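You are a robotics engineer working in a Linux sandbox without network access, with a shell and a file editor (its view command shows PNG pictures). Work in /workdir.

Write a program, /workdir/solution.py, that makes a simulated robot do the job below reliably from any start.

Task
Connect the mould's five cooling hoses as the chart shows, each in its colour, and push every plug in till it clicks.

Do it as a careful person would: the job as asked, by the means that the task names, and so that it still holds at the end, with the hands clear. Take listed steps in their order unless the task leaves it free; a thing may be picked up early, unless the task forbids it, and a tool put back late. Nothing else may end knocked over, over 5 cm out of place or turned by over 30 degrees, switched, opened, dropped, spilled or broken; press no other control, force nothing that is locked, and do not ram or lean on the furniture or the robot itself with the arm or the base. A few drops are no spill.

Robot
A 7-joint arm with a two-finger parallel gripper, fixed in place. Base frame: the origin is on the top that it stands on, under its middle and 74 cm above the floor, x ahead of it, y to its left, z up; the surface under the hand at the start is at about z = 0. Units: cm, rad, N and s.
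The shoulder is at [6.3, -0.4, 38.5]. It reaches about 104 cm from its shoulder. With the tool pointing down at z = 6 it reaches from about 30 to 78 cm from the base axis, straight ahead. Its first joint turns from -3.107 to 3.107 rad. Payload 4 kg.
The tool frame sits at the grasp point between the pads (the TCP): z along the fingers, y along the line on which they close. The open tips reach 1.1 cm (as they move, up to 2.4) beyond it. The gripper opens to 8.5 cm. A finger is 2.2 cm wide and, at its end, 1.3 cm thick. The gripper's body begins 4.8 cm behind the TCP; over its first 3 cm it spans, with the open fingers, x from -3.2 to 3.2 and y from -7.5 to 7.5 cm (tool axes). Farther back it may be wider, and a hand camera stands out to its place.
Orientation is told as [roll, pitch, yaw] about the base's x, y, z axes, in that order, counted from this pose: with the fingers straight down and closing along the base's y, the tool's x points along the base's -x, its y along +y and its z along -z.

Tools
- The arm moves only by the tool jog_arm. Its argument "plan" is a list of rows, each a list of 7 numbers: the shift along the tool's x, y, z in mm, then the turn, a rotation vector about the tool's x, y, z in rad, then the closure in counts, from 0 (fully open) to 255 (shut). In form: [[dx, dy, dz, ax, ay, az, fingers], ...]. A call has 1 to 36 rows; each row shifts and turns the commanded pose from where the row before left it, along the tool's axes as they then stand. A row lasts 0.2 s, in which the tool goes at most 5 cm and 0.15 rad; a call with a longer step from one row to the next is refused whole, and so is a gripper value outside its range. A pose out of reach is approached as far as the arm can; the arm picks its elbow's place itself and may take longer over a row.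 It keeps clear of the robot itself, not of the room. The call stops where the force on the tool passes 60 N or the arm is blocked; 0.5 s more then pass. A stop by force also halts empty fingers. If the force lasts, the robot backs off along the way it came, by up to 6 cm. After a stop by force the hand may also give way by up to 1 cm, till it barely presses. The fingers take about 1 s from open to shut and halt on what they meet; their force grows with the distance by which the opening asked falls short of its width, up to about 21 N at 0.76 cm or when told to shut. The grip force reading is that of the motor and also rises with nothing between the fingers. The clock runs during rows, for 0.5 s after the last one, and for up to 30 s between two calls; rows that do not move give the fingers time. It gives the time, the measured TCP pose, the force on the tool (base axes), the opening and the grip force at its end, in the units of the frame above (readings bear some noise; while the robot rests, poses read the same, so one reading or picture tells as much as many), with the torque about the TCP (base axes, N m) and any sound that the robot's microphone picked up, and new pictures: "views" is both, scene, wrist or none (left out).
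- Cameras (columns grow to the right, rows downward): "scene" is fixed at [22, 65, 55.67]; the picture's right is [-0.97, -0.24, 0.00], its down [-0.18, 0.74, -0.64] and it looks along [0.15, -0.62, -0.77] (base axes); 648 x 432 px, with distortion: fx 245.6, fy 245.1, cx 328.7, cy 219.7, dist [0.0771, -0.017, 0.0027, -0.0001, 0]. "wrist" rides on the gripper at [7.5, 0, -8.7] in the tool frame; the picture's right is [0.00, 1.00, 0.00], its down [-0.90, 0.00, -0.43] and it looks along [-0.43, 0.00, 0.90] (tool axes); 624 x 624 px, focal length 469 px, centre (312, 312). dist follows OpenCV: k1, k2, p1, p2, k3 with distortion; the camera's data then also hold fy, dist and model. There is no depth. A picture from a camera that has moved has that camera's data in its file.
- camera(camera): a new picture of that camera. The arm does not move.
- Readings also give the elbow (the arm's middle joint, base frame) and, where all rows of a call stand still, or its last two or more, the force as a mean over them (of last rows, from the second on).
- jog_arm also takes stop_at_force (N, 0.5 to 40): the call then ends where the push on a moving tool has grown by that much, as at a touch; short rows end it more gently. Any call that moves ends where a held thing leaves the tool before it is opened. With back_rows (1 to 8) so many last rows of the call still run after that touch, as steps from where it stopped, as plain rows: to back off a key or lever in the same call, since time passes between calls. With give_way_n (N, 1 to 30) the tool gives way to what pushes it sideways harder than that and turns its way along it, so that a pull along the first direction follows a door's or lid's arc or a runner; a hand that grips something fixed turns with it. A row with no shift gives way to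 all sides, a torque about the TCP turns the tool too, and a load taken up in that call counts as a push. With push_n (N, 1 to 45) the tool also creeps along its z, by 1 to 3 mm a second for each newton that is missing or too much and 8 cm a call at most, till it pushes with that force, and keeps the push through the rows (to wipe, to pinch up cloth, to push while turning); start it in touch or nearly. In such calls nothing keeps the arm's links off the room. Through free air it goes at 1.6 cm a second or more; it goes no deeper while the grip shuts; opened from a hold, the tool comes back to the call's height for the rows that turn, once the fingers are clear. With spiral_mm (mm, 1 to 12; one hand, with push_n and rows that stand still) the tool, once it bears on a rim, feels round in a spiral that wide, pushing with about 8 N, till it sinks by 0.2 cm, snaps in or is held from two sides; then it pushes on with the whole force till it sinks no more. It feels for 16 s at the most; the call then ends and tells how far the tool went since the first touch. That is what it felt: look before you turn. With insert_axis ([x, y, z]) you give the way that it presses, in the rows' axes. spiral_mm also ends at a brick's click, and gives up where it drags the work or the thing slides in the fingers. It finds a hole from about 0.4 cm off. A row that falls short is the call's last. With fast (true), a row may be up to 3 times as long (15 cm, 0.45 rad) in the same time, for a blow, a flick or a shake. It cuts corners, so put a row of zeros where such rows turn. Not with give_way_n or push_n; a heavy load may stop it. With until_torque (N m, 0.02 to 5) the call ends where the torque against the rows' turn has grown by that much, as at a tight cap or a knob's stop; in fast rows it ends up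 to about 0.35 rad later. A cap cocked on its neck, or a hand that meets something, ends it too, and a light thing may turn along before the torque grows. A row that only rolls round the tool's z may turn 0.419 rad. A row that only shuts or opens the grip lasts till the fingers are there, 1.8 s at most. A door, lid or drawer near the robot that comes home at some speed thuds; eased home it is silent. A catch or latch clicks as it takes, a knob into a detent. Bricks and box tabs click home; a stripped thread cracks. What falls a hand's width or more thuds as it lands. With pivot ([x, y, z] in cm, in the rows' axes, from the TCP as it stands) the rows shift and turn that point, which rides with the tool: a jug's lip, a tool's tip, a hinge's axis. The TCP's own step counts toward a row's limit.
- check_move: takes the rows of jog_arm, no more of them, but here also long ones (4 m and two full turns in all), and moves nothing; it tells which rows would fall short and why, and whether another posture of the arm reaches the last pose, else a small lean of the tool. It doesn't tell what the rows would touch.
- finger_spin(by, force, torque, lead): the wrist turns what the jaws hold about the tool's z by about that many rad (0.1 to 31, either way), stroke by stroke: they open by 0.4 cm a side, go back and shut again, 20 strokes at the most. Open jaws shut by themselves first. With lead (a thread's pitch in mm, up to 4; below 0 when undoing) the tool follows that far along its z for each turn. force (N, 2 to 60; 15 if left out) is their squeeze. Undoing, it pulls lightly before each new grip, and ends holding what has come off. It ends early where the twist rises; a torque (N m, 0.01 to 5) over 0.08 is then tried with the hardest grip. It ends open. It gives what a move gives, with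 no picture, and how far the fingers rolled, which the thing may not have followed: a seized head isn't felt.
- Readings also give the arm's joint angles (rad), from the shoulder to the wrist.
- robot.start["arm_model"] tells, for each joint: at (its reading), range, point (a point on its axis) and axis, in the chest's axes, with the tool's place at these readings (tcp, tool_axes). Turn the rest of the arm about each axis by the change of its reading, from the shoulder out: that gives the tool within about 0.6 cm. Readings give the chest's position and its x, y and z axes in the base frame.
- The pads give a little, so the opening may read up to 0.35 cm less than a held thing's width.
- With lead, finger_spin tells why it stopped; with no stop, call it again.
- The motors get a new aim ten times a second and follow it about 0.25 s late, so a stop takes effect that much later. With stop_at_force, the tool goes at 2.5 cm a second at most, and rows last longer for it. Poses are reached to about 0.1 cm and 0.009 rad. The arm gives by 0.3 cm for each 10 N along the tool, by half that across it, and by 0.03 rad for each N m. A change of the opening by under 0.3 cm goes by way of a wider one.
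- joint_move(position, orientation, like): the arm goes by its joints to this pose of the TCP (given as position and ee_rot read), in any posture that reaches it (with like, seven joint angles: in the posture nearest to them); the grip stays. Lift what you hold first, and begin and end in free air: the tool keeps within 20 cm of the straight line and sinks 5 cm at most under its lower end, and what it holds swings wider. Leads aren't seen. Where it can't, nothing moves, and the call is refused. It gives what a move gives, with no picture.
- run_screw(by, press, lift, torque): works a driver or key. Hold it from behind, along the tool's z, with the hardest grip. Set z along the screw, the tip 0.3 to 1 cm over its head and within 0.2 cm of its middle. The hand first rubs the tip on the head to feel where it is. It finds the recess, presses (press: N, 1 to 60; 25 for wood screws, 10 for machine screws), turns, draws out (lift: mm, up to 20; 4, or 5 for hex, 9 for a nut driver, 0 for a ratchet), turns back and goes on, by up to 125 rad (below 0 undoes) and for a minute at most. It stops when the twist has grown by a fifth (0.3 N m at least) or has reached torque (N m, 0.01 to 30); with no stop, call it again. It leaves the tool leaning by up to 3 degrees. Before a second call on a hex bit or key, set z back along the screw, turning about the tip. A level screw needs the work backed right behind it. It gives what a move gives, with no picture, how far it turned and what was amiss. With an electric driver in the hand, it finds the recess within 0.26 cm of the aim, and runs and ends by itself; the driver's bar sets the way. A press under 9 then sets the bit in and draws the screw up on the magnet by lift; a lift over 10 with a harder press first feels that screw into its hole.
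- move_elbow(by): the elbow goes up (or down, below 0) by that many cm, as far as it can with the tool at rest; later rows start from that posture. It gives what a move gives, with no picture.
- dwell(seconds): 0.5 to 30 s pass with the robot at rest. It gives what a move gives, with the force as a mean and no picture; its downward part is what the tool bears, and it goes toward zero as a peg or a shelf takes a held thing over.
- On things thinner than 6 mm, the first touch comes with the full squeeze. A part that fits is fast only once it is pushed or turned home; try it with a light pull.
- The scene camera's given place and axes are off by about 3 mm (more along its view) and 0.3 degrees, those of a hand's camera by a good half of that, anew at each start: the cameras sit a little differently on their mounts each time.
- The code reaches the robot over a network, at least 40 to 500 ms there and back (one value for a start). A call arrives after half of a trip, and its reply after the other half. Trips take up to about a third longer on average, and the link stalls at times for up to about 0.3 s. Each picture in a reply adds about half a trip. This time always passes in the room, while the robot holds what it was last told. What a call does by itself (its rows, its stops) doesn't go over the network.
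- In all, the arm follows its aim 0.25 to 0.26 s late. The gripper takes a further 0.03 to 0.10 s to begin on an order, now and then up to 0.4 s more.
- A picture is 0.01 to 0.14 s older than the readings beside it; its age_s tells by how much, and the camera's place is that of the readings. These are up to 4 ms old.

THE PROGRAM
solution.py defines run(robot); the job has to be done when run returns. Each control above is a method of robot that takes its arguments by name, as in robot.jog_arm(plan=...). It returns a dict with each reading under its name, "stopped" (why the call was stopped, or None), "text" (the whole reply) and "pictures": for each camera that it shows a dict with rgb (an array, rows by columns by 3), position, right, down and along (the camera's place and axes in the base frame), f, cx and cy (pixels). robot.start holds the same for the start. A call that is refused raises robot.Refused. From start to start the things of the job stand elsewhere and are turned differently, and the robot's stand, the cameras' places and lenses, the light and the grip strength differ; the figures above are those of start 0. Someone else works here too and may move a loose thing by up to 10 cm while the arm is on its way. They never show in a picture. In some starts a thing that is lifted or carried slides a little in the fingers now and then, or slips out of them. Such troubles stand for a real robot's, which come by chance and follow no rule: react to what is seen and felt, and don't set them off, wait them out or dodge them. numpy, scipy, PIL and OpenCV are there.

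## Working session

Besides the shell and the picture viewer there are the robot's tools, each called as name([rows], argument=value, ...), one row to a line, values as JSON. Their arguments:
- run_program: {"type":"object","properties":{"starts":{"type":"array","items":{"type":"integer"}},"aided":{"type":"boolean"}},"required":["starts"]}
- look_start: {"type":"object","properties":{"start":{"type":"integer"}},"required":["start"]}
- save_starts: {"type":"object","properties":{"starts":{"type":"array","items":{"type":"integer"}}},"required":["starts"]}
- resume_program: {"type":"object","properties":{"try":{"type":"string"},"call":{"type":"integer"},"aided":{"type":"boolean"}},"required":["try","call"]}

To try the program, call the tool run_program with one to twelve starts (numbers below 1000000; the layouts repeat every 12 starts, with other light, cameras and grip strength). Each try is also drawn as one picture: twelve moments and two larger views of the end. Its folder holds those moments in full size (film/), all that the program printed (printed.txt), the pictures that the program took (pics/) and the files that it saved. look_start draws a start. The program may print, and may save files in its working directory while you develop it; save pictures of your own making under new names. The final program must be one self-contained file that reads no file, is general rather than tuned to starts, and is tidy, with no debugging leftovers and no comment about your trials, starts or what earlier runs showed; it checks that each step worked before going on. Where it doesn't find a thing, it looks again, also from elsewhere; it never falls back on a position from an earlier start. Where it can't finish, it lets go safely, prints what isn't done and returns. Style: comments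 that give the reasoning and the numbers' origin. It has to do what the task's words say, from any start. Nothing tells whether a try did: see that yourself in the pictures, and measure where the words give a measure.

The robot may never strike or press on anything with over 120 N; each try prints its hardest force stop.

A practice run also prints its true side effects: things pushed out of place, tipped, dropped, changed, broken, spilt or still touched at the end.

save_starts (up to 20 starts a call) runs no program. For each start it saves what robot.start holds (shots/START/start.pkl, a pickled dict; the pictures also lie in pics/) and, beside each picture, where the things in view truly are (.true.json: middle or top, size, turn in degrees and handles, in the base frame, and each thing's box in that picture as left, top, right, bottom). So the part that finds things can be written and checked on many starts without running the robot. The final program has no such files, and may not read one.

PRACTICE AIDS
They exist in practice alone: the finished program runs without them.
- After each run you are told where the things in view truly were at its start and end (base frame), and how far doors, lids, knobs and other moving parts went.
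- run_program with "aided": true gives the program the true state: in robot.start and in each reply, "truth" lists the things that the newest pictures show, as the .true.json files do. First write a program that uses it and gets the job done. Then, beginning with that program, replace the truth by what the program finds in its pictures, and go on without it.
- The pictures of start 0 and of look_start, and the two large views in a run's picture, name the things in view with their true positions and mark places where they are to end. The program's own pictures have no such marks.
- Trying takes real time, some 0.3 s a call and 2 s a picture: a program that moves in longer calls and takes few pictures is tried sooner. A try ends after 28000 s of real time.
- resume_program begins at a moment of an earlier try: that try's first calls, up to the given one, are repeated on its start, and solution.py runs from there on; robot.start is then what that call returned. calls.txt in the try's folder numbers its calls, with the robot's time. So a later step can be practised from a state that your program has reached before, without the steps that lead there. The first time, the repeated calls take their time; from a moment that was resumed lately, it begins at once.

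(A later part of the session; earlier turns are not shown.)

```bash
cd /workdir/dev; cat p1_geom.py dbg.py p2_arm.py
```

```text
"""Connect the mould's five cooling hoses as the chart shows.

The hand camera finds the sockets, the plugs and the run of each hose. A plug is
taken with the fingers leaning towards its tip, so that it can be stood upright
over its socket with the hose leaving freely behind it, and is pushed in till it
snaps. Units are cm, rad and N unless a name says otherwise.
"""
import contextlib
import itertools
import math
from collections import Counter, namedtuple

import cv2
import numpy as np
from scipy.optimize import least_squares
from scipy.spatial import cKDTree
from scipy.spatial.transform import Rotation

# ---------------------------------------------------------------- the job

# The chart, in working order. The hand works from the bench's front, so the hoses of
# the back row go in first, then the one that crosses the rows, then the front row.
STAGES = ((("blue", "B", "3"), ("red", "D", "5")),
          (("red", "C", "2"),),
          (("blue", "A", "6"), ("black", "4", "1")))
CHART = [line for stage in STAGES for line in stage]
COLOURS = ("red", "blue", "black")

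# Sizes of the parts, measured with the hand camera.
HOSE_LENGTH = {"red": 50.0, "blue": 42.0, "black": 26.0}  # between the plugs
HOSE_RADIUS = 0.4
# With one plug seated, the other comes to rest this far from it, and dips by this angle.
TAIL = {"red": (40.0, 0.0), "blue": (31.0, 0.4), "black": (15.0, 1.5)}
PLUG_LENGTH, SLEEVE_END, HEX_END = 5.4, 3.1, 4.0  # counted from the hose's end
SLEEVE_RADIUS, HEX_RADIUS, NIPPLE_RADIUS = 0.75, 0.85, 0.4
BORE_RADIUS, SOCKET_RADIUS = 0.42, 1.0
# Socket mouths in their block's frame: u along the bench away from the manifold,
# v across it to the front, z over the bench.
MOULD = {"5": (-5.5, -2.8, 10.3), "3": (0.5, -2.8, 10.3), "2": (5.5, -2.8, 10.3),
         "6": (-5.5, 2.8, 10.3), "4": (0.5, 2.8, 10.3), "1": (5.5, 2.8, 10.3)}
MANIFOLD = {"D": (-2.8, -2.8, 7.8), "B": (2.8, -2.8, 7.8),
            "C": (-2.8, 2.8, 7.8), "A": (2.8, 2.8, 7.8)}

UP = np.array([0.0, 0.0, 1.0])
FINGERS_DOWN = np.diag([-1.0, 1.0, -1.0])  # the tool's axes at roll = pitch = yaw = 0
WIDE = 8.5  # the gripper's full opening


class Stuck(Exception):
    """A step can't be done from here; the message says which."""


class NoWay(Stuck):
    """The arm can't get to a place; it hasn't run into anything."""


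class Caught(Stuck):
    """A held hose doesn't come along."""


def unit(v):
    v = np.asarray(v, float)
    return v / (np.linalg.norm(v, axis=-1, keepdims=True) + 1e-12)


def norm(v):
    return np.linalg.norm(v, axis=-1)


def dot(a, b):
    return np.sum(np.multiply(a, b), axis=-1)


def across(v, axis):
    """The unit vector along the part of v that is square to the axis."""
    return unit(v - axis * dot(v, axis)[..., None])


def square_to(axis):
    """Two unit vectors square to the axis and to each other."""
    helper = np.where(np.abs(axis[..., 2:]) < 0.9, UP, [1.0, 0.0, 0.0])
    first = unit(np.cross(helper, axis))
    return first, np.cross(axis, first)


def spin(vector):
    return Rotation.from_rotvec(vector).as_matrix()


def turn_between(R0, R1):
    """The rotation vector, in base axes, that takes R0 to R1."""
    return Rotation.from_matrix(R1 @ np.swapaxes(R0, -1, -2)).as_rotvec()


def heading(angle):
    return np.stack([np.cos(angle), np.sin(angle), np.zeros_like(angle)], -1)


def bearing(v):
    return np.arctan2(v[..., 1], v[..., 0])


def wrap(angle):
    return (angle + math.pi) % (2 * math.pi) - math.pi


def resample(line, step):
    """Points along a polyline, at most step apart."""
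    s = np.r_[0, np.cumsum(norm(np.diff(line, axis=0)))]
    t = np.linspace(0, s[-1], max(2, int(math.ceil(s[-1] / step)) + 1))
    return np.stack([np.interp(t, s, c) for c in np.transpose(line)], -1)


import pickle, time, sys
np.set_printoptions(precision=2, suppress=True, linewidth=200)
LOG = open('log.txt', 'a') if __name__ != 'offline' else sys.stdout
DEBUG = {'n': 0, 'truth': []}
def log(*a):
    print(*a, file=LOG, flush=True)
def log_reply(arm, reply):
    DEBUG['calls'] = DEBUG.get('calls', 0) + 1
    if arm.heard and 'snap' not in arm.heard: log('HEARD', arm.heard, 'at', reply['time'])
    if arm.stopped and 'force on the tool changed' not in arm.stopped: log('STOPPED', arm.stopped, 'at', reply['time'])
    DEBUG['t'] = reply['time']
def log_scene(job):
    if __name__ == 'offline': return
    DEBUG['s'] = DEBUG.get('s', 0) + 1
    cv2.imwrite('scene%02d.jpg' % DEBUG['s'], job.arm.robot.camera(camera='scene')['pictures']['scene']['rgb'][..., ::-1]); log('  scene', DEBUG['s'], 't %.0f' % DEBUG['t'])
def _true(job):
    r = job.arm.robot.camera(camera='wrist') if 'truth' in job.arm.robot.start else {}
    T = r.get('truth', []); out = []
    C = [np.array(x['centre']) for x in T if x['name'] == 'hose plug']
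    E = [np.array(e) for t in T if t['name'].endswith(' hose') for e in t['corners']]
    for c in C:
        e = min(E, key=lambda e: abs(norm(c - e) - 2.5)) if E else c
        out.append((c, unit(c - e)))
    return out
def log_plug(job, what, seen, before, views):
    T = _true(job); R = job.arm.R; s = ''
    DEBUG['k'] = DEBUG.get('k', 0) + 1
    if __name__ != 'offline': pickle.dump(dict(T=T, p=job.arm.p, R=R, before=before.__dict__, seen=seen.__dict__, eyes=[np.r_[v.given[0], v.given[1].ravel()] for v in views], ages=[v.age for v in views], error=job.station.mount.error, opening=job.arm.opening, blocks=job.station.blocks.boxes), open('%s%02d.pkl' % (what, DEBUG['k']), 'wb'))
    if T:
        c, d = min(T, key=lambda t: norm(t[0] - seen.at(2.7))); s = f'true err {R.T @ (seen.at(2.7) - c)} axis {R.T @ (seen.axis - d)}'
    log(' ', what, 'score %.2f' % seen.score, 'moved', R.T @ (seen.at(2.7) - before.at(2.7)), R.T @ (seen.axis - before.axis), s)
def log_hoses(st, views):
    DEBUG['n'] += 1
    log('survey', DEBUG['n'], len(views), 'views', 't %.0f' % DEBUG['t'], 'cpu %.0f' % time.process_time())
    for h in st.hoses:
        log('   ', h.colour, '%.2f' % h.price + ('' if h.shown == 1 else ' shown %.2f' % h.shown), *[p.socket or f'{np.round(st.local(p.at(2.7))).astype(int)} {p.score:.2f}' for p in h.plugs], 'top %.0f' % h.line[:, 2].max())
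    ims = []
    for v in views[:12]:
        im = (np.clip(v.rgb, 0, 1) * 255).astype(np.uint8).copy()
        for i, h in enumerate(st.hoses):
            col = [(0, 255, 0), (255, 255, 0), (255, 0, 255), (0, 255, 255), (255, 255, 255)][i % 5]
            cv2.polylines(im, [np.int32(v.project(h.line) * 8)], False, col, 1, cv2.LINE_AA, 3)
            for p in h.plugs: cv2.arrowedLine(im, *[tuple(map(int, x)) for x in v.project(p.at(np.array([0, 5.4])))], col, 1, cv2.LINE_AA, tipLength=.3)
        ims.append(cv2.resize(im, (480, 480), interpolation=cv2.INTER_AREA))
    while len(ims) % 4: ims.append(0 * ims[0])
    if __name__ != 'offline' and ims:
        cv2.imwrite('survey%02d.jpg' % DEBUG['n'], np.vstack([np.hstack(ims[i:i + 4]) for i in range(0, len(ims), 4)])[..., ::-1])
        pickle.dump(dict(hoses=[(h.line, [p.__dict__ for p in h.plugs], h.price, h.shown) for h in st.hoses], eyes=[np.r_[v.given[0], v.given[1].ravel()] for v in views], ages=[v.age for v in views], error=st.mount.error, sockets=st.sockets, q=st.arm.q, home=st.home, edge=st.edge, blocks=st.blocks.boxes, frame=(st.origin, st.axes, st.yaw)), open('survey%02d.pkl' % DEBUG['n'], 'wb'))

# ---------------------------------------------------------------- the arm

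class Kinematics:
    """The arm's model from robot.start. All methods work on stacks of postures."""

    def __init__(self, start):
        model = start["arm_model"]
        chest, origin = np.array(start["chest axes"]).T, np.array(start["chest position"])
        self.at = np.array(model["at"])
        self.low, self.high = np.array(model["range"]).T
        self.points = np.array(model["point"]) @ chest.T + origin
        self.axes = unit(np.array(model["axis"]) @ chest.T)
        self.cross = np.array([np.cross(np.eye(3), a) for a in self.axes])
        self.tcp = chest @ model["tcp"] + origin
        self.tool = Rotation.from_matrix(chest @ np.array(model["tool_axes"]).T).as_matrix()
        self.refused = []  # postures that the robot wouldn't go to

    def forward(self, q):
        """The TCP, the tool's axes, and each joint's point and axis."""
        R, shift = np.broadcast_to(np.eye(3), q.shape[:-1] + (3, 3)), 0.0
        points, axes = [], []
        for i, K in enumerate(self.cross):
            points.append(R @ self.points[i] + shift)
            axes.append(R @ self.axes[i])
            angle = (q[..., i] - self.at[i])[..., None, None]
            R = R @ (np.eye(3) + np.sin(angle) * K + (1 - np.cos(angle)) * (K @ K))
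            shift = points[i] - R @ self.points[i]
        return R @ self.tcp + shift, R @ self.tool, np.stack(points, -2), np.stack(axes, -2)

    def solve(self, p, R, q, rounds, swivel=1.0):
        """Damped Newton steps from q to the poses; swivel = 0 holds the third joint."""
        weight = np.array([1, 1, swivel, 1, 1, 1, 1])[:, None]
        for k in range(rounds + 1):
            p1, R1, points, axes = self.forward(q)
            # 30 cm, the hand's length, count as much as one radian.
            miss = np.concatenate([(p - p1) / 30, turn_between(R1, R)], -1)
            if k == rounds:
                return q, norm(miss) < 0.004
            J = weight * np.concatenate([np.cross(axes, p1[:, None] - points) / 30, axes], -1)
            damping = (0.0003 + 0.03 * np.minimum(norm(miss), 1))[:, None, None] * np.eye(6)
            step = (J @ np.linalg.solve(np.swapaxes(J, 1, 2) @ J + damping, miss[..., None]))[..., 0]
            q = q + step * np.minimum(1, 0.7 / (norm(step) + 1e-9))[:, None]
            q[:, 3] = np.clip(q[:, 3], 0.1, 2.8)  # the elbow stays bent the same way

    def room_to_limits(self, q):
        return np.minimum(q - self.low, self.high - q).min(-1)

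    def strain(self, q):
        """A price for postures near a joint's limit or with the elbow swung out."""
        return 6 * np.maximum(0, 0.35 - self.room_to_limits(q)) + 0.5 * np.abs(q[..., 2])

    def slide(self, q, p, R):
        """The postures at three steps of the straight ways from q to the poses, and which
        of these ways stay in reach."""
        q = np.broadcast_to(q, (len(p), 7))
        p0, R0 = self.forward(q)[:2]
        turn, steps, good = turn_between(R0, R), [], True
        for t in (1 / 3, 2 / 3, 1.0):
            q, reached = self.solve(p0 + t * (p - p0), spin(t * turn) @ R0, q, 6)
            good = good & reached & (self.room_to_limits(q) > 0.08) & (q[:, 3] > 0.2)
            steps.append(q)
        return np.stack(steps, 1), good

    def postures(self, p, R):
        """Elbow-up postures for a stack of poses, and the pose that each one is for."""
        swivels = np.array([0.0, -0.6, 0.6])
        owner = np.repeat(np.arange(len(p)), len(swivels))
        p, R, swivel = p[owner], R[owner], np.tile(swivels, len(p))
        wrist = p - 31 * R[:, :, 2] - self.points[1]  # the wrist is 31 cm behind the TCP
        q = np.tile([0.0, 0.7, 0.0, 1.4, 0.0, 1.0, 0.0], (len(p), 1))
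        q[:, 0], q[:, 2] = bearing(wrist) + 0.5 * swivel, swivel
        q[:, 6] = -bearing(np.einsum("nij,ni->nj", self.forward(q)[1], R[:, :, 0]))
        q, reached = self.solve(p, R, q, 22, swivel=0.0)
        flipped = q * [1, 1, 1, 1, 1, -1, 1] + [0, 0, 0, 0, math.pi, 0, math.pi]
        q, owner, reached = wrap(np.r_[q, flipped]), np.r_[owner, owner], np.r_[reached, reached]
        good = reached & (self.room_to_limits(q) > 0.05) & (q[:, 3] > 0.25)
        return q[good], owner[good]


def tip_reach(opening):
    """How far the fingertips stand beyond the TCP: they swing on 5.75 cm links."""
    return math.sqrt(5.75 ** 2 - (opening / 2 - 0.57) ** 2) - 3.32


def finger_balls(opening):
    """Balls (x, y, z, radius in tool axes) that fill the two fingers and their links."""
    y, z = opening / 2, tip_reach(opening)
    one = [(x, y + 0.6, z - back, 0.6) for x in (-0.55, 0.55) for back in (0.55, 1.5, 2.5)]
    one += [(0, y + 1.2, z - 3.6, 1.35), (0, y + 2.0, z - 5.0, 1.35), (0, y + 0.8, z - 5.2, 1.9),
            (0, y / 2 + 4.1, z / 2 - 6.1, 1.2), (0, 5.7, -7.1, 1.2), (0, y / 2 + 1.0, -5.5, 2.1)]
    one = np.array(one)
    return np.r_[one, one * [1, -1, 1, 1]]


# The rest of the hand: palm, body, plug box, camera and its arm, wrist module, wrist.
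HAND_BALLS = np.array([
    (0, -1.8, -8.5, 3.0), (0, 1.8, -8.5, 3.0), (0, 0, -11.5, 4.0), (-4.4, 0, -9.6, 2.1),
    (-4.4, 0, -12, 2.1), (8.1, 0, -9.9, 2.1), (5.3, 0, -11.3, 1.3), (5.3, -3, -14.7, 2.2),
    (5.3, 0, -14.7, 2.2), (5.3, 3, -14.7, 2.2), (0, 0, -15.5, 4.3), (0, 0, -20, 4.5),
    (0, 0, -25, 5.0), (0, 0, -31, 6.0)])


class Room:
    """What the arm must keep off: upright rounded boxes, the bench, and the hoses."""

    def __init__(self, boxes=(), hoses=()):
        self.boxes = list(boxes)
        self.hoses = (cKDTree(hoses[:, :3]), hoses[:, 3]) if len(hoses) else None

    def add(self, centre, half, yaw=0.0, radius=0.0):
        self.boxes.append((np.float32(centre), np.float32(half), np.float32(spin(UP * yaw)), radius))

    def distance(self, points):
        """From points to the nearest box, the bench left aside."""
        flat = np.ascontiguousarray(points.reshape(-1, 3).T, np.float32)
        nearest = np.full(flat.shape[1], np.inf, np.float32)
        for centre, half, axes, radius in self.boxes:
            out = np.abs(axes.T @ (flat - centre[:, None])) - half[:, None]
            outside = np.sqrt(np.square(np.maximum(out, 0)).sum(0))
            nearest = np.minimum(nearest, outside + np.minimum(out.max(0), 0) - radius)
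        return nearest.reshape(points.shape[:-1])

    def clearance(self, centres, radii):
        """The gap from each ball to the nearest hard thing."""
        return np.minimum(self.distance(centres), centres[..., 2]) - radii

    def hose_gap(self, centres, radii):
        """The gap from each ball to the nearest hose or loose plug; 3 cm is far enough."""
        if self.hoses is None:
            return np.full(centres.shape[:-1], 3.0)
        tree, thickness = self.hoses
        far, index = tree.query(centres, distance_upper_bound=10.0)
        return np.minimum(far - np.r_[thickness, 0][index] - radii, 3.0)


def robot_room():
    """The parts of the robot that stand still."""
    room = Room()
    room.add((0, 4, 5), (12.5, 18, 5.5))  # its plate
    room.add((6, 0, 24), (0, 0, 15), radius=5.5)  # the arm's foot and shoulder
    room.add((-5, 17.5, 70), (0, 0, 60), radius=4.0)  # the pole on the plate
    room.add((-5, 17.5, 100), (0, 0, 35), radius=9.5)  # high up, the robot keeps this far from it
    return room


def place(balls, p, R):
    """The centres of balls that ride on the tool, at a stack of poses."""
    return p[..., None, :] + balls[:, :3] @ np.swapaxes(R, -1, -2)


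Pose = namedtuple("Pose", "p R q")  # the TCP, the tool's axes and the joint angles
Route = namedtuple("Route", "price path index")  # index tells to which of the goals it leads
# The point that a held hose leads to, how far from there it lets the hand go, and how much
# it is drawn that way rather than hanging down.
Tether = namedtuple("Tether", "point reach draw")
WAYS_OUT = np.r_[[UP], [heading(turn) * math.cos(rise) + UP * math.sin(rise)
                        for rise in (0.15, 0.7, 1.15) for turn in np.radians(np.arange(0, 360, 30))]]


class Planner:
    """Finds clear ways through a room for the hand at an opening, and for a plug in it.

    front is the direction in which there is room for detours."""

    def __init__(self, kin, room, front, opening, held=None, tether=None):
        self.kin, self.room, self.held, self.tether = kin, room, held, tether
        self.hand = self.balls = np.r_[finger_balls(opening), HAND_BALLS]
        if held:
            self.balls = np.r_[self.hand, np.c_[held.at(np.array([0.5, 2.5, 4.7])), [0.8] * 3]]
        self.bows = np.array([(0, 0, 0), (0, 0, 8), (0, 0, 18), (0, 0, 30), (0, 12, 4), (12, 8, 10),
                              (-12, 8, 10)]) @ np.array([np.cross(front, UP), front, UP])

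    def gaps(self, q):
        """For postures, the least gap to hard things and the least gap to hoses."""
        p, R, joints, _ = self.kin.forward(q)
        shoulder, elbow, wrist = (joints[..., i, None, :] for i in (1, 3, 5))
        upper = shoulder + (elbow - shoulder) * np.array([[0.5], [0.75], [1.0]])
        fore = elbow + (wrist - elbow) * np.array([[0.25], [0.5], [0.75]])
        centres = np.concatenate([place(self.balls, p, R), upper, fore], -2)
        radii = np.r_[self.balls[:, 3], 5.5, 5.5, 7.0, 6.0, 6.0, 6.0]
        soft = self.room.hose_gap(centres[..., :len(self.hand), :], self.hand[:, 3])
        return self.room.clearance(centres, radii).min(-1), soft.min(-1)

    def way_out(self, q, length, liked):
        """The clearest straight shift near the liked direction and the posture at its end, or None."""
        p, R = self.kin.forward(q)[:2]
        steps, good = self.kin.slide(q, p + length * WAYS_OUT, R)
        hard, soft = self.gaps(steps)
        good &= hard.min(1) > min(0.5, self.gaps(q)[0] - 0.2)
        merit = np.minimum(hard, 2).sum(1) + 0.4 * np.minimum(soft, 1.5).sum(1) + 4 * WAYS_OUT @ unit(liked)
        best = np.where(good, merit, -np.inf).argmax()
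        return (length * WAYS_OUT[best], steps[best, -1]) if good[best] else None

    def bands(self, starts, goals, bows, knots=13):
        """Smooth joint paths on which the TCP bows out of the straight line by a vector."""
        t, starts = np.linspace(0, 1, knots)[:, None], np.broadcast_to(starts, goals.shape)
        q = starts[:, None] + (goals - starts)[:, None] * t
        p0, p1 = self.kin.forward(starts)[0][:, None], self.kin.forward(goals)[0][:, None]
        way = p0 + (p1 - p0) * (t * t * (3 - 2 * t)) + bows[:, None] * np.sin(math.pi * t) ** 0.8
        for k in range(10):
            if k < 7:
                q[:, 1:-1] = (q[:, :-2] + 2 * q[:, 1:-1] + q[:, 2:]) / 4
            p, _, points, axes = self.kin.forward(q[:, 1:-1])
            J = np.cross(axes, p[..., None, :] - points)
            miss = (way[:, 1:-1] - p)[..., None]
            step = (J @ np.linalg.solve(np.swapaxes(J, -1, -2) @ J + 30 * np.eye(3), miss))[..., 0]
            q[:, 1:-1] = np.clip(q[:, 1:-1] + step, self.kin.low + 0.08, self.kin.high - 0.08)
        between = (q[:, :-1] + q[:, 1:]) / 2
        return np.insert(q, np.arange(1, knots), between, axis=1)

    def path_prices(self, paths):
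        """Joint travel plus a price for brushing hoses; infinite near anything hard."""
        hard, soft = self.gaps(paths)
        # 2.5 cm to spare is wanted and half of it needed, but the ends may lie closer to something.
        slope = 0.4 * np.arange(paths.shape[1])
        short = np.minimum(2.5, np.minimum(hard[:, :1] + slope, hard[:, -1:] + slope[::-1])) - hard
        clear = (short < 1.25) & (hard > np.minimum(0.4, hard[:, :1] - 0.1))
        for posture in self.kin.refused:
            clear[:, 2:] &= norm(paths[:, 2:] - posture) > 0.3
        price = 0.6 * norm(np.diff(paths, axis=1)).sum(1) + 0.5 * np.maximum(0, short).sum(1)
        price += 0.35 * np.maximum(0, 1.5 - soft[:, 1:-1]).sum(1)
        if self.tether:
            p, R = self.kin.forward(paths)[:2]
            away = self.tether.point - p
            price += 0.4 * np.maximum(0, norm(away) - self.tether.reach).sum(1)
            if self.held:
                price += 0.02 * np.maximum(0, p[..., 2] - 24).sum(1)  # that would lift the tail
                # The hose's bearing round the plug: at half a turn it would wind round the hand.
                pull = np.einsum("...ij,...i->...j", R, self.tether.draw * unit(away * [1, 1, 0]) - 0.7 * UP)
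                wound = np.unwrap(np.arctan2(pull[..., 1], pull @ across(UP, self.held.axis)), axis=1)
                price += 0.3 * np.maximum(0, np.abs(wound) - 2.3).sum(1)
        return np.where(clear.all(1), price, np.inf)

    def direct(self, start, goals):
        index = np.repeat(np.arange(len(goals)), len(self.bows))
        return self.bands(start, goals[index], np.resize(self.bows, (len(index), 3))), index

    def roundabout(self, start, goals):
        """Paths by way of postures with the wrist 75 cm up and 55 cm out, where it can turn freely."""
        index = np.repeat(np.arange(len(goals)), 5)
        raised = np.tile([0, 0.65, 0, 0.8], (len(index), 1))
        raised[:, 0] = np.clip(goals[index, 0] + np.resize([-1, -0.5, 0, 0.5, 1], len(index)), -3, 3)
        starts = np.tile(start, (len(index), 1))
        corners = [starts, np.c_[raised, starts[:, 4:]], np.c_[raised, goals[index, 4:]], goals[index]]
        legs = [np.linspace(a, b, 15, axis=1)[:, 1:] for a, b in zip(corners, corners[1:])]
        return np.concatenate([starts[:, None], *legs], 1), index

    def plan(self, start, goals, prices):
        """The cheapest clear Route to one of the goal postures, or None."""
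        least, best = 0.6 * norm(goals - start) + prices, None
        order = np.argsort(least)[:24]
        for kind in (self.direct,) if self.tether else (self.direct, self.roundabout):
            for first in range(0, len(order), 4):
                some = order[first:first + 4]
                if best and best.price < least[some[0]] + (2 if kind == self.direct else 6):
                    break
                paths, index = kind(start, goals[some])
                total = self.path_prices(paths) + prices[some[index]]
                if total.min() < (best.price if best else np.inf):
                    best = Route(total.min(), paths[total.argmin()], some[index[total.argmin()]])
        return best

    def route(self, start, p, R, prices=0.0, near=None):
        """The Route to the handiest of a stack of poses, or None; near is a posture to keep close to."""
        if near is None:
            goals, owner = self.kin.postures(p, R)
        else:
            steps, good = self.kin.slide(near, p, R)
            goals, owner = steps[good, -1], np.flatnonzero(good)
        if not len(goals):
            return None
        hard, soft = self.gaps(goals)
        price = (prices + np.zeros(len(p)))[owner] + self.kin.strain(goals) + np.maximum(0, 2 - soft)
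        clear = (hard > 1.5) & (soft > 1.5) if near is None else hard > 0.5
        route = self.plan(start, goals[clear], price[clear])
        return route and route._replace(index=owner[clear][route.index])


class Arm:
    """Moves the robot and keeps its latest readings."""

    def __init__(self, robot):
        self.robot = robot
        self.kin = Kinematics(robot.start)
        self.closure = 0
        self.read(robot.start)

    def read(self, reply):
        self.p = np.array(reply["position"], float)
        self.R = Rotation.from_euler("xyz", reply["ee_rot"]).as_matrix() @ FINGERS_DOWN
        self.q = np.array(reply["joint angles"], float)
        self.opening = reply["opening"]
        self.heard = str(reply.get("heard", ""))
        self.stopped = reply["stopped"]
        log_reply(self, reply)

    # Short straight moves, by jog_arm.

    def rows_to(self, p, R, step):
        turn = self.R.T @ turn_between(self.R, R)
        count = min(30, max(1, math.ceil(max(norm(p - self.p) / step, norm(turn) / 0.1))))
        return [[*(10 * (self.R @ spin(turn * i / count)).T @ (p - self.p) / count),
                 *(turn / count), self.closure] for i in range(count)]

    def jog(self, rows, **options):
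        self.read(self.robot.jog_arm(plan=[[float(v) for v in row] for row in rows], **options))

    def still(self, count):
        return [[0, 0, 0, 0, 0, 0, self.closure]] * count

    def line(self, p, R=None, step=2.0, rest=0, **options):
        """Straight to a pose, step cm a row, then stand still for some rows."""
        self.jog(self.rows_to(p, self.R if R is None else R, step) + self.still(rest), **options)

    def nudge(self, shift, **options):
        """Make up for what a move fell short by."""
        self.line(self.p + shift, rest=1, **options)

    def draw(self, p, R=None):
        """Move a held hose by feel. It weighs under 1 N, so 15 N mean that it is caught."""
        self.line(p, R, step=1.0, stop_at_force=15)
        if self.stopped:
            raise (Caught("the hose is caught") if "force" in self.stopped else self.halt())

    def halt(self):
        return Stuck(f"the arm stopped: {self.stopped.split(';')[0]}")

    def fingers(self, opening):
        self.closure = int(round(np.clip(255 * (1 - opening / 8.55), 0, 255)))
        self.jog(self.still(1))

    # Long moves, planned in joint space and run by joint_move.

    def follow(self, path, by_feel=False):
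        """Run a path in as few joint moves as keep within 1.5 cm of it.

        by_feel draws the hand along in short legs; the joint moves then only set the elbow."""
        marks = np.array([(0, 0, 2), (8, 0, -10), (0, 0, -31)], float)  # fingertips, camera, wrist
        p, R = self.kin.forward(path)[:2]
        planned = place(marks, p, R)
        here = 0
        longest = reach = 3 if by_feel else len(path)
        while here < len(path) - 1:
            for there in range(min(len(path) - 1, here + reach), here, -1):
                straight = np.linspace(path[here], path[there], 2 * (there - here) + 1)
                swept = place(marks, *self.kin.forward(straight)[:2])
                if norm(swept[:, None] - planned[here:there + 1]).max(-1).min(0).max() < 1.5:
                    break
            if by_feel:
                self.draw(p[there], R[there])
            angles = Rotation.from_matrix(R[there] @ FINGERS_DOWN).as_euler("xyz")
            try:
                self.read(self.robot.joint_move(position=p[there].tolist(), orientation=angles.tolist(),
                                                like=path[there].tolist()))
            except self.robot.Refused as why:
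                log('joint_move refused', here, there, path[there], str(why)[:150])
                if there == here + 1:
                    self.kin.refused.append(path[there])
                    raise NoWay("the arm refused a move") from None
                reach = (there - here) // 2
                continue
            if self.stopped:
                raise self.halt()
            here, reach = there, longest

    def travel(self, find, by_feel=False):
        """Follow the Route that find gives for the present posture; another, if one is refused."""
        for _ in range(4):
            route = find(self.q)
            if route is None:
                break
            try:
                self.follow(route.path, by_feel)
                return route
            except NoWay:
                continue
        raise NoWay("there is no clear way for the arm")
```

```bash
cd /workdir/dev; cat p3_view.py p5_hold.py p6_station.py
```

```text
# ---------------------------------------------------------------- pictures

def ramp(x, zero, one):
    return np.clip((x - zero) / (one - zero), 0, 1)


def lookup(image, uv):
    """Bilinear values of an image at pixel positions; 0 outside it."""
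    flat = np.zeros((-(-uv[..., 0].size // 1024) * 1024, 2), np.float32)
    flat[:uv[..., 0].size] = np.clip(uv.reshape(-1, 2), -9, 9999)
    values = cv2.remap(image, flat.reshape(-1, 1024, 2), None, cv2.INTER_LINEAR)
    return values.reshape(len(flat), -1)[:uv[..., 0].size].reshape(uv.shape[:-1] + image.shape[2:])


class View:
    """A picture of the hand camera: its place, and how much each pixel is of each colour."""

    def __init__(self, picture, mount, opening):
        self.given = (np.array(picture["position"], float), Rotation.from_matrix(
            np.column_stack([picture["right"], picture["down"], picture["along"]])).as_matrix())
        self.f = picture["f"]
        self.age = picture.get("age_s")  # DEBUG
        self.centre = np.array([picture["cx"], picture["cy"]]) - 0.5
        self.size = np.array(picture["rgb"].shape[1::-1])
        self.correct(mount.error)
        self.open, self.sight = self.clear_of_fingers(mount, opening), None
        rgb = cv2.GaussianBlur(picture["rgb"].astype(np.float32), (0, 0), 0.6) / 255
        # The bench is grey, so the weakly coloured pixels tell the cast and the exposure.
        top = rgb.max(2)
        grey = (top - rgb.min(2) < 0.22 * top) & (top > 0.2) & (top < 0.95) & (self.open > 0)
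        cast = np.median(rgb[grey], axis=0) if grey.sum() > 500 else np.full(3, 0.6, np.float32)
        self.rgb = np.minimum(rgb * (cast.mean() / cast), np.maximum(rgb, cast.mean() / cast.max()))
        r, g, b = np.moveaxis(self.rgb, -1, 0)
        top = self.rgb.max(2) + 0.04
        red = ramp((r - np.maximum(g, b)) / top, 0.22, 0.46)
        blue = ramp((b - r) / top, 0.26, 0.52)
        brass = ramp((np.minimum(r, 1.15 * g) - b) / top, 0.09, 0.26) * ramp(g / (r + 0.01), 0.5, 0.66)
        black = ramp(top / cast.mean(), 0.74, 0.5) * (1 - np.maximum(np.maximum(red, blue), brass))
        self.maps = {"red": red, "blue": blue, "black": black, "brass": brass}
        for name, image in self.maps.items():
            self.maps[name] = (image * self.open).astype(np.float32)
        # Brass as round blobs, with the highlights on it filled in.
        filled = cv2.morphologyEx(self.maps["brass"], cv2.MORPH_CLOSE, np.ones((7, 7)))
        self.maps["fitting"] = cv2.GaussianBlur(filled, (0, 0), 2.5)

    def correct(self, error):
        eye, axes = self.given
        self.eye, self.axes = eye + axes @ error[:3], axes @ spin(error[3:])

    def clear_of_fingers(self, mount, opening):
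        mask = np.ones(self.size[::-1], np.uint8)
        balls = HAND_BALLS[:0] if opening is None else np.r_[finger_balls(opening), HAND_BALLS[:2]]
        for (x, y, depth), radius in zip((balls[:, :3] - mount.place) @ mount.axes, balls[:, 3]):
            if depth > 4:
                u, v = self.centre + self.f * np.array([x, y]) / depth
                cv2.circle(mask, (int(u), int(v)), int(self.f * (radius + 0.4) / depth), 0, -1)
        return mask.astype(np.float32)

    def depth(self, points):
        return (points - self.eye) @ self.axes[:, 2]

    def project(self, points):
        local = (points - self.eye) @ self.axes
        return self.centre + self.f * local[..., :2] / np.maximum(local[..., 2:], 1.0)

    def rays(self, uv):
        xy = (np.asarray(uv, float) - self.centre) / self.f
        return unit(np.concatenate([xy, np.ones_like(xy[..., :1])], -1) @ self.axes.T)

    def on_level(self, uv, z):
        ray = self.rays(uv)
        return self.eye + ray * (z - self.eye[2]) / np.minimum(ray[..., 2:], -0.05)

    def at(self, name, points):
        return lookup(self.maps[name], self.project(points))

    def hide_behind(self, blocks):
        """Note for each pixel how deep the camera sees before it meets one of the blocks."""
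        rays = self.rays(np.stack(np.meshgrid(*(np.arange(1, n, 3) for n in self.size)), -1))
        far = np.full(rays.shape[:2], 999.0)
        for centre, half, axes, _ in blocks:
            faces = (np.array([-half, half]) - (self.eye - centre) @ axes) / (rays @ axes + 1e-9)[..., None, :]
            enter, leave = faces.min(-2).max(-1), faces.max(-2).min(-1)
            far = np.where((enter < leave) & (enter > 0), np.minimum(far, enter), far)
        self.sight = cv2.resize((far * (rays @ self.axes[:, 2])).astype(np.float32), tuple(self.size),
                                interpolation=cv2.INTER_NEAREST)

    def shows(self, points, uv=None):
        uv = self.project(points) if uv is None else uv
        seen = lookup(self.open, uv)
        return seen if self.sight is None else seen * (self.depth(points) < lookup(self.sight, uv) + 0.3)


class Mount:
    """Where the camera sits on the tool, and the error of that: a shift and a turn."""

    def __init__(self, arm, picture):
        self.place = arm.R.T @ (np.array(picture["position"]) - arm.p)
        axes = np.column_stack([picture["right"], picture["down"], picture["along"]])
        self.axes = Rotation.from_matrix(arm.R.T @ axes).as_matrix()
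        self.error = np.zeros(6)

    def poses(self, eyes, targets, downs):
        """Tool poses that aim the camera at the targets, the picture's foot towards downs."""
        along = unit(targets - eyes)
        down = across(downs, along)
        R = np.stack([np.cross(down, along), down, along + 0 * down], -1) @ self.axes.T
        return eyes - R @ self.place, R


# ---------------------------------------------------------------- the sockets

MANIFOLD_U = -25.0  # the manifold's middle from the mould's, near enough for a first look
SOCKET_PATTERN = {**MOULD, **{k: (u + MANIFOLD_U, v, z) for k, (u, v, z) in MANIFOLD.items()}}


def block_sockets(block, pose):
    x, y, yaw = pose
    return {name: spin(UP * yaw) @ at + (x, y, 0) for name, at in block.items()}


def ring_map(view, corner, cell, cells, z):
    """How much each cell of a level grid looks like a brass disc on other ground."""
    x, y = np.meshgrid(*(corner[i] + cell * np.arange(cells) for i in (0, 1)))
    brass = view.at("brass", np.stack([x, y, np.full_like(x, z)], -1))
    k = np.arange(-math.ceil(2.4 / cell), math.ceil(2.4 / cell) + 1) * cell
    r = np.hypot(k[:, None], k)
    inner, outer = (r > 0.45) & (r < 1.0), (r > 1.7) & (r < 2.4)
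    kernel = inner / inner.sum() - 1.5 * outer / outer.sum()
    return np.clip(cv2.filter2D(brass, -1, kernel.astype(np.float32)), 0, 0.6) / 0.6


def match_pattern(view, pattern, middle, span, yaws, slack):
    """The pose at which the most sockets of a pattern lie on brass discs, and its score."""
    cell = 0.25
    cells = int(2 * (span + 32) / cell)
    corner = np.asarray(middle[:2]) - (span + 32)
    wide = np.ones((2 * int(slack / cell) + 1,) * 2, np.uint8)
    rings = {z: cv2.dilate(ring_map(view, corner, cell, cells, z), wide)
             for z in {at[2] for at in pattern.values()}}
    stride, edge, best = (2 if slack else 1), int(32 / cell), (-1.0, None)
    for yaw in yaws:
        total = 0.0
        for name, at in block_sockets(pattern, (0, 0, yaw)).items():
            i, j = np.round(at[:2] / cell).astype(int) + edge
            ring = rings[pattern[name][2]]
            total = total + ring[j:j + cells - 2 * edge:stride, i:i + cells - 2 * edge:stride]
        row, column = np.unravel_index(total.argmax(), total.shape)
        if total.max() > best[0]:
            best = (total.max(), (*(corner + cell * (edge + stride * np.array([column, row]))), yaw))
    return best[1], best[0] / len(pattern)


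def sight_station(view):
    """Rough poses of the mould and the manifold in a picture from above, and a score of 0 to 1."""
    middle = view.on_level(view.centre, 9.0)
    pose, score = match_pattern(view, SOCKET_PATTERN, middle, 45, np.radians(np.arange(0, 360, 2)), 0.5)
    yaws = pose[2] + np.radians(np.arange(-8, 8.1, 1))
    mould = match_pattern(view, MOULD, pose, 2, yaws, 0)[0]
    manifold = match_pattern(view, MANIFOLD, pose[:2] + MANIFOLD_U * heading(pose[2])[:2], 3, yaws, 0)[0]
    return mould, manifold, score


def find_bore(view, guess, span):
    """The pixel at the middle of a socket's bore, or None where it isn't plainly seen.

    Seen square on, a bore mirrors the lamp; only those that show dark are used."""
    rim = heading(np.linspace(0, 2 * math.pi, 24, endpoint=False))
    if view.shows(guess + 1.3 * rim).min() < 0.9:
        return None
    k = np.linspace(-span, span, 2 * int(span / 0.05) + 1)
    centres = guess + np.stack(np.meshgrid(k, k, [0.0]), -1).reshape(-1, 1, 3)
    inside, outside = (lookup(view.rgb[..., 0], view.project(centres + r * rim)) for r in (0.25, 0.62))
    best = (np.percentile(outside, 15, axis=1) - np.percentile(inside, 85, axis=1)).argmax()
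    dark, light, middle = np.median(inside[best]), np.percentile(outside[best], 15), centres[best, 0]
    if light < 1.4 * dark + 0.05 or view.at("brass", middle + 0.7 * rim).mean() < 0.35:
        return None
    # Along each spoke, the edge is where the bore has turned half as light as its surround.
    radii = np.linspace(0.2, 0.62, 22)
    for _ in range(2):
        spokes = lookup(view.rgb[..., 0], view.project(middle + radii[:, None, None] * rim))
        level = (spokes - dark) / np.maximum(spokes[-4:].mean(0) - dark, 0.05)
        edge = radii[0] + (radii[1] - radii[0]) * ramp(level, 0.7, 0.3).sum(0)
        middle = middle + 2 * (edge[:, None] * rim).mean(0)
    return view.project(middle) if edge.std() < 0.05 and abs(edge.mean() - BORE_RADIUS) < 0.1 else None


def calibrate(views, mould, manifold):
    """Fit the camera's mounting error and both blocks' poses to the bores in all views.

    Gives the error, the poses, the sockets, and the name of each sighted bore that fits."""
    def sockets(x):
        found = {**block_sockets(MOULD, x[6:9]), **block_sockets(MANIFOLD, x[9:12])}
        return {name: at + UP * x[12] for name, at in found.items()}

    def misses(x, marks):
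        for view in views:
            view.correct(x[:6])
        at = sockets(x)
        return np.array([views[i].project(at[name]) - uv for i, name, uv in marks]).reshape(-1, 2)

    # The mount is said to be off by about 0.2 cm and 0.003 rad; that holds what the views leave free.
    spread = np.r_[[0.25] * 3, [0.005] * 3, [99] * 6, 0.15]
    x = first = np.r_[np.zeros(6), mould, manifold, 0.0]
    for span in (1.0, 0.4):
        marks = [(i, name, uv) for i, view in enumerate(views) for name, at in sockets(x).items()
                 for uv in [find_bore(view, at, span)] if uv is not None]
        x = least_squares(lambda y: np.r_[misses(y, marks).ravel() / 0.5, (y - first) / spread], x,
                          loss="soft_l1", x_scale=np.minimum(spread, 0.1)).x
        off = norm(misses(x, marks))
    fitting = [name for (_, name, _), miss in zip(marks, off) if miss < 2.0]
    log('calibrate', len(marks), len(fitting), 'rms %.2f' % np.sqrt(np.mean(np.minimum(off, 2) ** 2)), 'err', x[:3], x[3:6] * 1000, 'dz %.2f' % x[12])
    return x[:6], x[6:9], x[9:12], sockets(x), fitting


# ---------------------------------------------------------------- ways to hold

# The pads are 2.2 cm wide and end 2.35 cm beyond the TCP when nearly shut. On a leaning
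# hand this corner of them is the one that reaches down round a plug.
PAD_CORNER = np.array([-1.1, 0.0, 2.35])
READY = 2.3  # the opening on the way in: 0.4 cm to spare on each side of a sleeve
PLUG_GRIP, HOSE_GRIP = 2 * SLEEVE_RADIUS, 2 * HOSE_RADIUS
LEANS = np.radians([45, 35, 55, 25, 12, 0])  # of the fingers towards the tip, from square on
ROLLS = np.radians(np.r_[0:360:15, -6, 6])  # round the plug, from straight above


def holds(room, points, axes, leans, rolls, deepest):
    """Tool poses that put the pads on a round thing at one of the points, clear of what it lies on.

    Gives the poses, and for each its point's index, its lean and how far the pads reach
    past the thing's axis."""
    index, lean, roll = (grid.ravel() for grid in np.meshgrid(np.arange(len(points)), leans, rolls))
    axis, cos, sin = axes[index], np.cos(lean)[:, None], np.sin(lean)[:, None]
    below = across(-UP + [1e-3, 0, 0], axis)
    inward = below * np.cos(roll)[:, None] + np.cross(axis, below) * np.sin(roll)[:, None]
    x, z = axis * cos - inward * sin, axis * sin + inward * cos
    R = np.stack([x, np.cross(z, x), z], -1)
    # The pads' other corner may lead by 1.5 cm at most, or it would land on the socket, and
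    # where they touch the plug by 0.85 cm, or they would bear on its hex.
    touching = np.minimum(2.2 * cos, 0.75 * cos / np.maximum(sin, 1e-3))
    p = points[index] + axis * np.minimum(0, np.minimum(1.5 - 2.2 * cos, 0.85 - touching)) - R @ PAD_CORNER
    corners = np.array([(x, y * (READY / 2 + 1.3), PAD_CORNER[2]) for x in (-1.1, 1.1) for y in (-1, 1)])
    corners, steep = place(corners, p, R), np.maximum(-inward[:, 2], 1e-3)
    depth = np.minimum(deepest, (corners[..., 2].min(1) - 0.13) / steep)
    depth += np.minimum(0, room.distance(corners + (inward * depth[:, None])[:, None]).min(1) - 0.13) / steep
    fits = depth > 0.2
    return (p + inward * depth[:, None])[fits], R[fits], index[fits], lean[fits], depth[fits]


def crowding(room, p, R, grace=0.0):
    """A price for what is near the hand as it comes in along its fingers; infinite if it can't.

    grace is taken off the gaps that are needed."""
    fingers = finger_balls(READY)
    between = np.array([(x, y, z, 0.5) for x in (-0.5, 0.5) for y in (-0.6, 0.6) for z in (0.7, 1.7)])
    balls = np.r_[between, fingers, HAND_BALLS]
    pads = balls[:, 3] < 0.7
    centres = place(balls, p[:, None] - np.array([[0.0], [1.2], [3.0], [7.0]]) * R[:, None, :, 2], R[:, None])
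    # The pads are placed to a millimetre or two, and are meant to come down to the bench.
    hard = (np.minimum(room.distance(centres) + 0.45 * pads, centres[..., 2] + 0.9 * pads) - balls[:, 3]).min((1, 2))
    soft = room.hose_gap(centres, balls[:, 3]).min(1)
    # The hand may brush a hose aside, but the pads mustn't land on one or take it in.
    pinched, brushed = soft[:, pads].min(1), soft[:, ~pads].min(1)
    price = 2 * np.maximum(0, 1.2 - hard) + 4 * np.maximum(0, 0.4 - pinched) + np.maximum(0, 0.8 - brushed)
    return np.where((hard + grace > 0.3) & (pinched + grace > -0.15) & (brushed + grace > -2.0), price, np.inf)


def plug_holds(room, plug, leans=LEANS, rolls=ROLLS, grace=0.0):
    """The clear holds on a plug's sleeve that let it be stood in a socket, the best first."""
    p, R, _, lean, depth = holds(room, plug.at(2.2)[None], plug.axis[None], leans, rolls, 0.7)
    # At 45 degrees the hand clears the bench when taking the plug and the block when seating it.
    price = crowding(room, p, R, grace) + 5 * np.maximum(0, 0.6 - depth) + 2 * np.abs(lean - LEANS[0])
    order = [i for i in np.argsort(price) if price[i] < np.inf and depth[i] + grace > 0.35]
    return p[order], R[order], price[order], lean[order]


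def centred(held):
    """A plug in the tool's frame, brought into the plane between the pads as they do."""
    return Plug(held.colour, held.back * [1, 0, 1], held.axis * [1, 0, 1])


def stood_up(held, headings):
    """The tool's axes that point a held plug down, the fingers towards each of the headings."""
    inward = across(UP, held.axis)
    own = np.column_stack([held.axis, inward, np.cross(held.axis, inward)])
    flat = heading(headings)
    return np.stack([0 * flat - UP, flat, np.cross(-UP, flat)], -1) @ own.T


# ---------------------------------------------------------------- the station

class Station:
    """The mould and the manifold, found and measured, and the hoses round them as last seen."""

    # Camera places and what they aim at, in the mould's frame: two from the front and two from
    # above. The hoses run along u, so it is this difference that tells their height.
    VIEWS = (((-26, 33, 44), (-20, 8, 6)), ((-27, 3, 55), (-22, 11, 4)),
             ((5, 3, 55), (2, 11, 4)), ((5, 33, 44), (0, 8, 6)))
    MORE_VIEWS = (((22, 16, 48), (14, 6, 4)), ((-10, -10, 54), (-8, -4, 6)), ((-36, 20, 56), (-34, 8, 4)))
    # The bores show dark, and so can be measured, from 15 to 35 degrees off their axis.
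    SOCKET_VIEWS = (((0, 17, 38), (-3, 0, 10)), ((-14, 3, 41), (-12, 0, 9)), ((-21, 16, 36), (-22, 0, 8)),
                    ((12, 8, 40), (0, 0, 10)), ((-32, 10, 38), (-22, 0, 8)))

    def __init__(self, arm):
        self.arm = arm
        self.mount = Mount(arm, arm.robot.start["pictures"]["wrist"])
        self.fixed = robot_room()
        self.blocks = Room()  # the big things among those, which hide what lies behind them
        self.origin, self.axes, self.yaw = np.zeros(3), np.eye(3), 0.0
        self.sockets, self.hoses = {}, []
        self.home = set()  # the sockets whose plugs have clicked in
        self.edge = 0.0  # the bench is known to reach this far to the front

    def world(self, uvz):
        return self.origin + np.asarray(uvz, float) @ self.axes.T

    def local(self, points):
        return (points - self.origin) @ self.axes

    def room(self, without=None, near=None):
        """The room with the hoses in it, but for one of them or its part near a point."""
        bodies = [np.zeros((0, 4))]
        for hose in self.hoses:
            body = hose.body()
            if hose is not without:
                bodies.append(body)
            elif near is not None:
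                bodies.append(body[norm(body[:, :3] - near) > 8])
        room = Room(self.fixed.boxes, np.concatenate(bodies))
        for name in self.home:
            room.add(self.sockets[name] + 2 * UP, (0, 0, 1.3), radius=HEX_RADIUS)
        return room

    def planner(self, opening, without=None, held=None, tether=None):
        return Planner(self.arm.kin, self.room(without), self.axes[:, 1], opening, held, tether)

    def picture(self, fingers_hide=True):
        picture = self.arm.robot.camera(camera="wrist")["pictures"]["wrist"]
        view = View(picture, self.mount, self.arm.opening if fingers_hide else None)
        view.hide_behind(self.blocks.boxes)
        return view

    def look(self, eye, target, rolls=None):
        """A picture from near eye, as a list; it is empty if the arm can't get there."""
        outward = unit(eye * [1, 1, 0])
        side = np.cross(UP, outward)
        shifts = np.array([0 * UP, 7 * outward, -7 * outward, -14 * outward, 8 * unit(eye - target), 11 * side, -11 * side])
        rolls = np.arange(8) * math.pi / 4 if rolls is None else rolls
        shift, roll = np.repeat(shifts, len(rolls), 0), np.tile(rolls, len(shifts))
        p, R = self.mount.poses(eye + shift, target, heading(self.yaw + roll))
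        planner = self.planner(WIDE)
        try:
            self.arm.travel(lambda start: planner.route(start, p, R, 0.03 * norm(shift) ** 2))
        except NoWay:
            log('no way to look from', self.local(eye))
            return []
        # Wide open, the fingers leave most of the picture free. Only up here can they catch no hose.
        if self.arm.opening < WIDE - 0.5:
            self.arm.fingers(WIDE)
        return [self.picture()]

    def sweep(self, places):
        nearest = min(places, places[::-1], key=lambda order: norm(self.world(order[0][0]) - self.arm.p))
        return [view for eye, target in nearest for view in self.look(self.world(eye), self.world(target))]

    def find(self):
        """Look round from high up till the pattern of the ten sockets shows, then measure it."""
        first, best = bearing(self.arm.p), (None, None, 0.0)
        for turn, radius in ((0, 45), (-0.45, 55), (0.45, 55), (0, 65), (-0.9, 50), (0.9, 50), (-1.4, 50), (1.4, 50)):
            for view in self.look(45 * heading(first + turn) + 68 * UP, radius * heading(first + turn)):
                best = max(best, sight_station(view), key=lambda sighting: sighting[2])
            if best[2] > 0.8:
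                break
        if best[2] < 0.55:
            raise Stuck("the mould wasn't found")
        mould, manifold = best[:2]
        self.furnish(mould, manifold)
        views = self.sweep(self.VIEWS)
        for count, (eye, target) in enumerate(self.SOCKET_VIEWS, 1):
            # Different rolls tell the camera's mounting error from the blocks' places.
            views += self.look(self.world(eye), self.world(target), 2.1 * count + np.array([0, 0.7, -0.7]))
            if count >= 3:
                self.mount.error, *poses, self.sockets, fitting = calibrate(views, mould, manifold)
                if all(sum(name in block for name in fitting) >= 6 for block in (MOULD, MANIFOLD)):
                    self.furnish(*poses)
                    return views
        raise Stuck("the sockets couldn't be measured")

    def furnish(self, mould, manifold):
        """Put the blocks into the room. Their sizes are measured with the hand camera."""
        self.origin, self.yaw, self.axes = np.r_[mould[:2], 0], mould[2], spin(UP * mould[2])
        room = self.fixed = robot_room()
        room.add(self.world((0.7, 0, 4.15)), (11.7, 5.6, 4.15), self.yaw)
        room.add(np.r_[manifold[:2], 2.9], (5.6, 5.0, 2.9), manifold[2])
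        self.blocks = Room(room.boxes[:1] + room.boxes[-2:])
        for u in (-9.9, 11.3):
            room.add(self.world((u, 0, 4.2)), (1.1, 6.6, 4.2), self.yaw)  # the end plates
        room.add(self.world((-11.5, 0, 4.2)), (0.6, 3, 3), self.yaw)  # the locating ring
        room.add(self.world((-2.5, 5.9, 5.5)), (3.5, 0.4, 1.2), self.yaw)  # the latch
        room.add(np.r_[manifold[:2], 0.4], (7.5, 5.6, 0.4), manifold[2])  # the manifold's foot
        for at in {**block_sockets(MOULD, mould), **block_sockets(MANIFOLD, manifold)}.values():
            room.add(at - 2 * UP, (0.4, 0.4, 1.4), self.yaw, radius=0.6)
        # The chart, 42 cm wide and 27 high, stands loose somewhere behind the mould.
        room.add(self.world((15, -25, 14)), (30, 18, 15), self.yaw)
        room.add(self.world((0, -60, 50)), (150, 17, 60), self.yaw)  # the wall

    def due(self):
        """The hoses that may come next, each with its empty sockets: one that is begun comes first."""
        begun = [line for line in CHART if len(self.home.intersection(line)) == 1]
        stages = ([line for line in stage if self.home.isdisjoint(line)] for stage in STAGES)
        return [(hose, [name for name in names if name not in self.home])
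                for colour, *names in begun or next(filter(None, stages), []) for hose in self.hoses
                if hose.colour == colour and hose.seated < 2
                and self.home.intersection(names) == {hose.plugs[0].socket} - {None}]

    def survey(self, views=None, widely=False):
        """Trace all hoses: from more places if one is missing, from nearer if the next isn't plain."""
        views, before = views or self.sweep(self.VIEWS), self.hoses
        if not widely:
            self.read(views, before)
        if widely or len(self.hoses) < len(CHART):
            views += self.sweep(self.MORE_VIEWS)
            self.read(views, before)
        # From either side, a plug shows against the bench rather than against the dark mould.
        for ways in (((-1, 0.5, 1.2), (1, 0.5, 1.2)), ((0, 1, 1), (0, -0.2, 1))):
            hoses = [hose for hose, _ in self.due()]
            if not hoses or any(hose.plain for hose in hoses):
                break
            hose = min(hoses, key=lambda hose: hose.price)
            spot = hose.line[min(len(hose.line) - 1, round(hose.shown * len(hose.line)) + 3)]
            for way in unit(ways) @ self.axes.T:
                views += self.look(spot + 34 * way, spot)
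            self.read(views, before)

    def read(self, views, before):
        """Find the hoses in pictures, and check that no socket has lost its plug."""
        for name in sorted(self.home):
            if sum(find_bore(view, self.sockets[name], 0.3) is not None for view in views) >= 2:
                print(f"Socket {name} is empty again.")
                self.home.remove(name)
        for view in views:
            view.hide_behind(self.blocks.boxes)
            trail_maps(view)
        self.hoses = find_hoses(views, self.blocks, self.sockets, self.home, before)
        self.edge = max([self.edge] + [v for hose in self.hoses if hose.plain
                                       for _, v, z in self.local(hose.line) if abs(z) < 1])
        log_hoses(self, views)

    def astray(self, hose):
        """Whether a hose's free part lies over or behind the blocks, whose fronts are at v = 5 to 6."""
        return self.local(hose.spine()[-6 * hose.seated:])[:, 1].min() < 3
```

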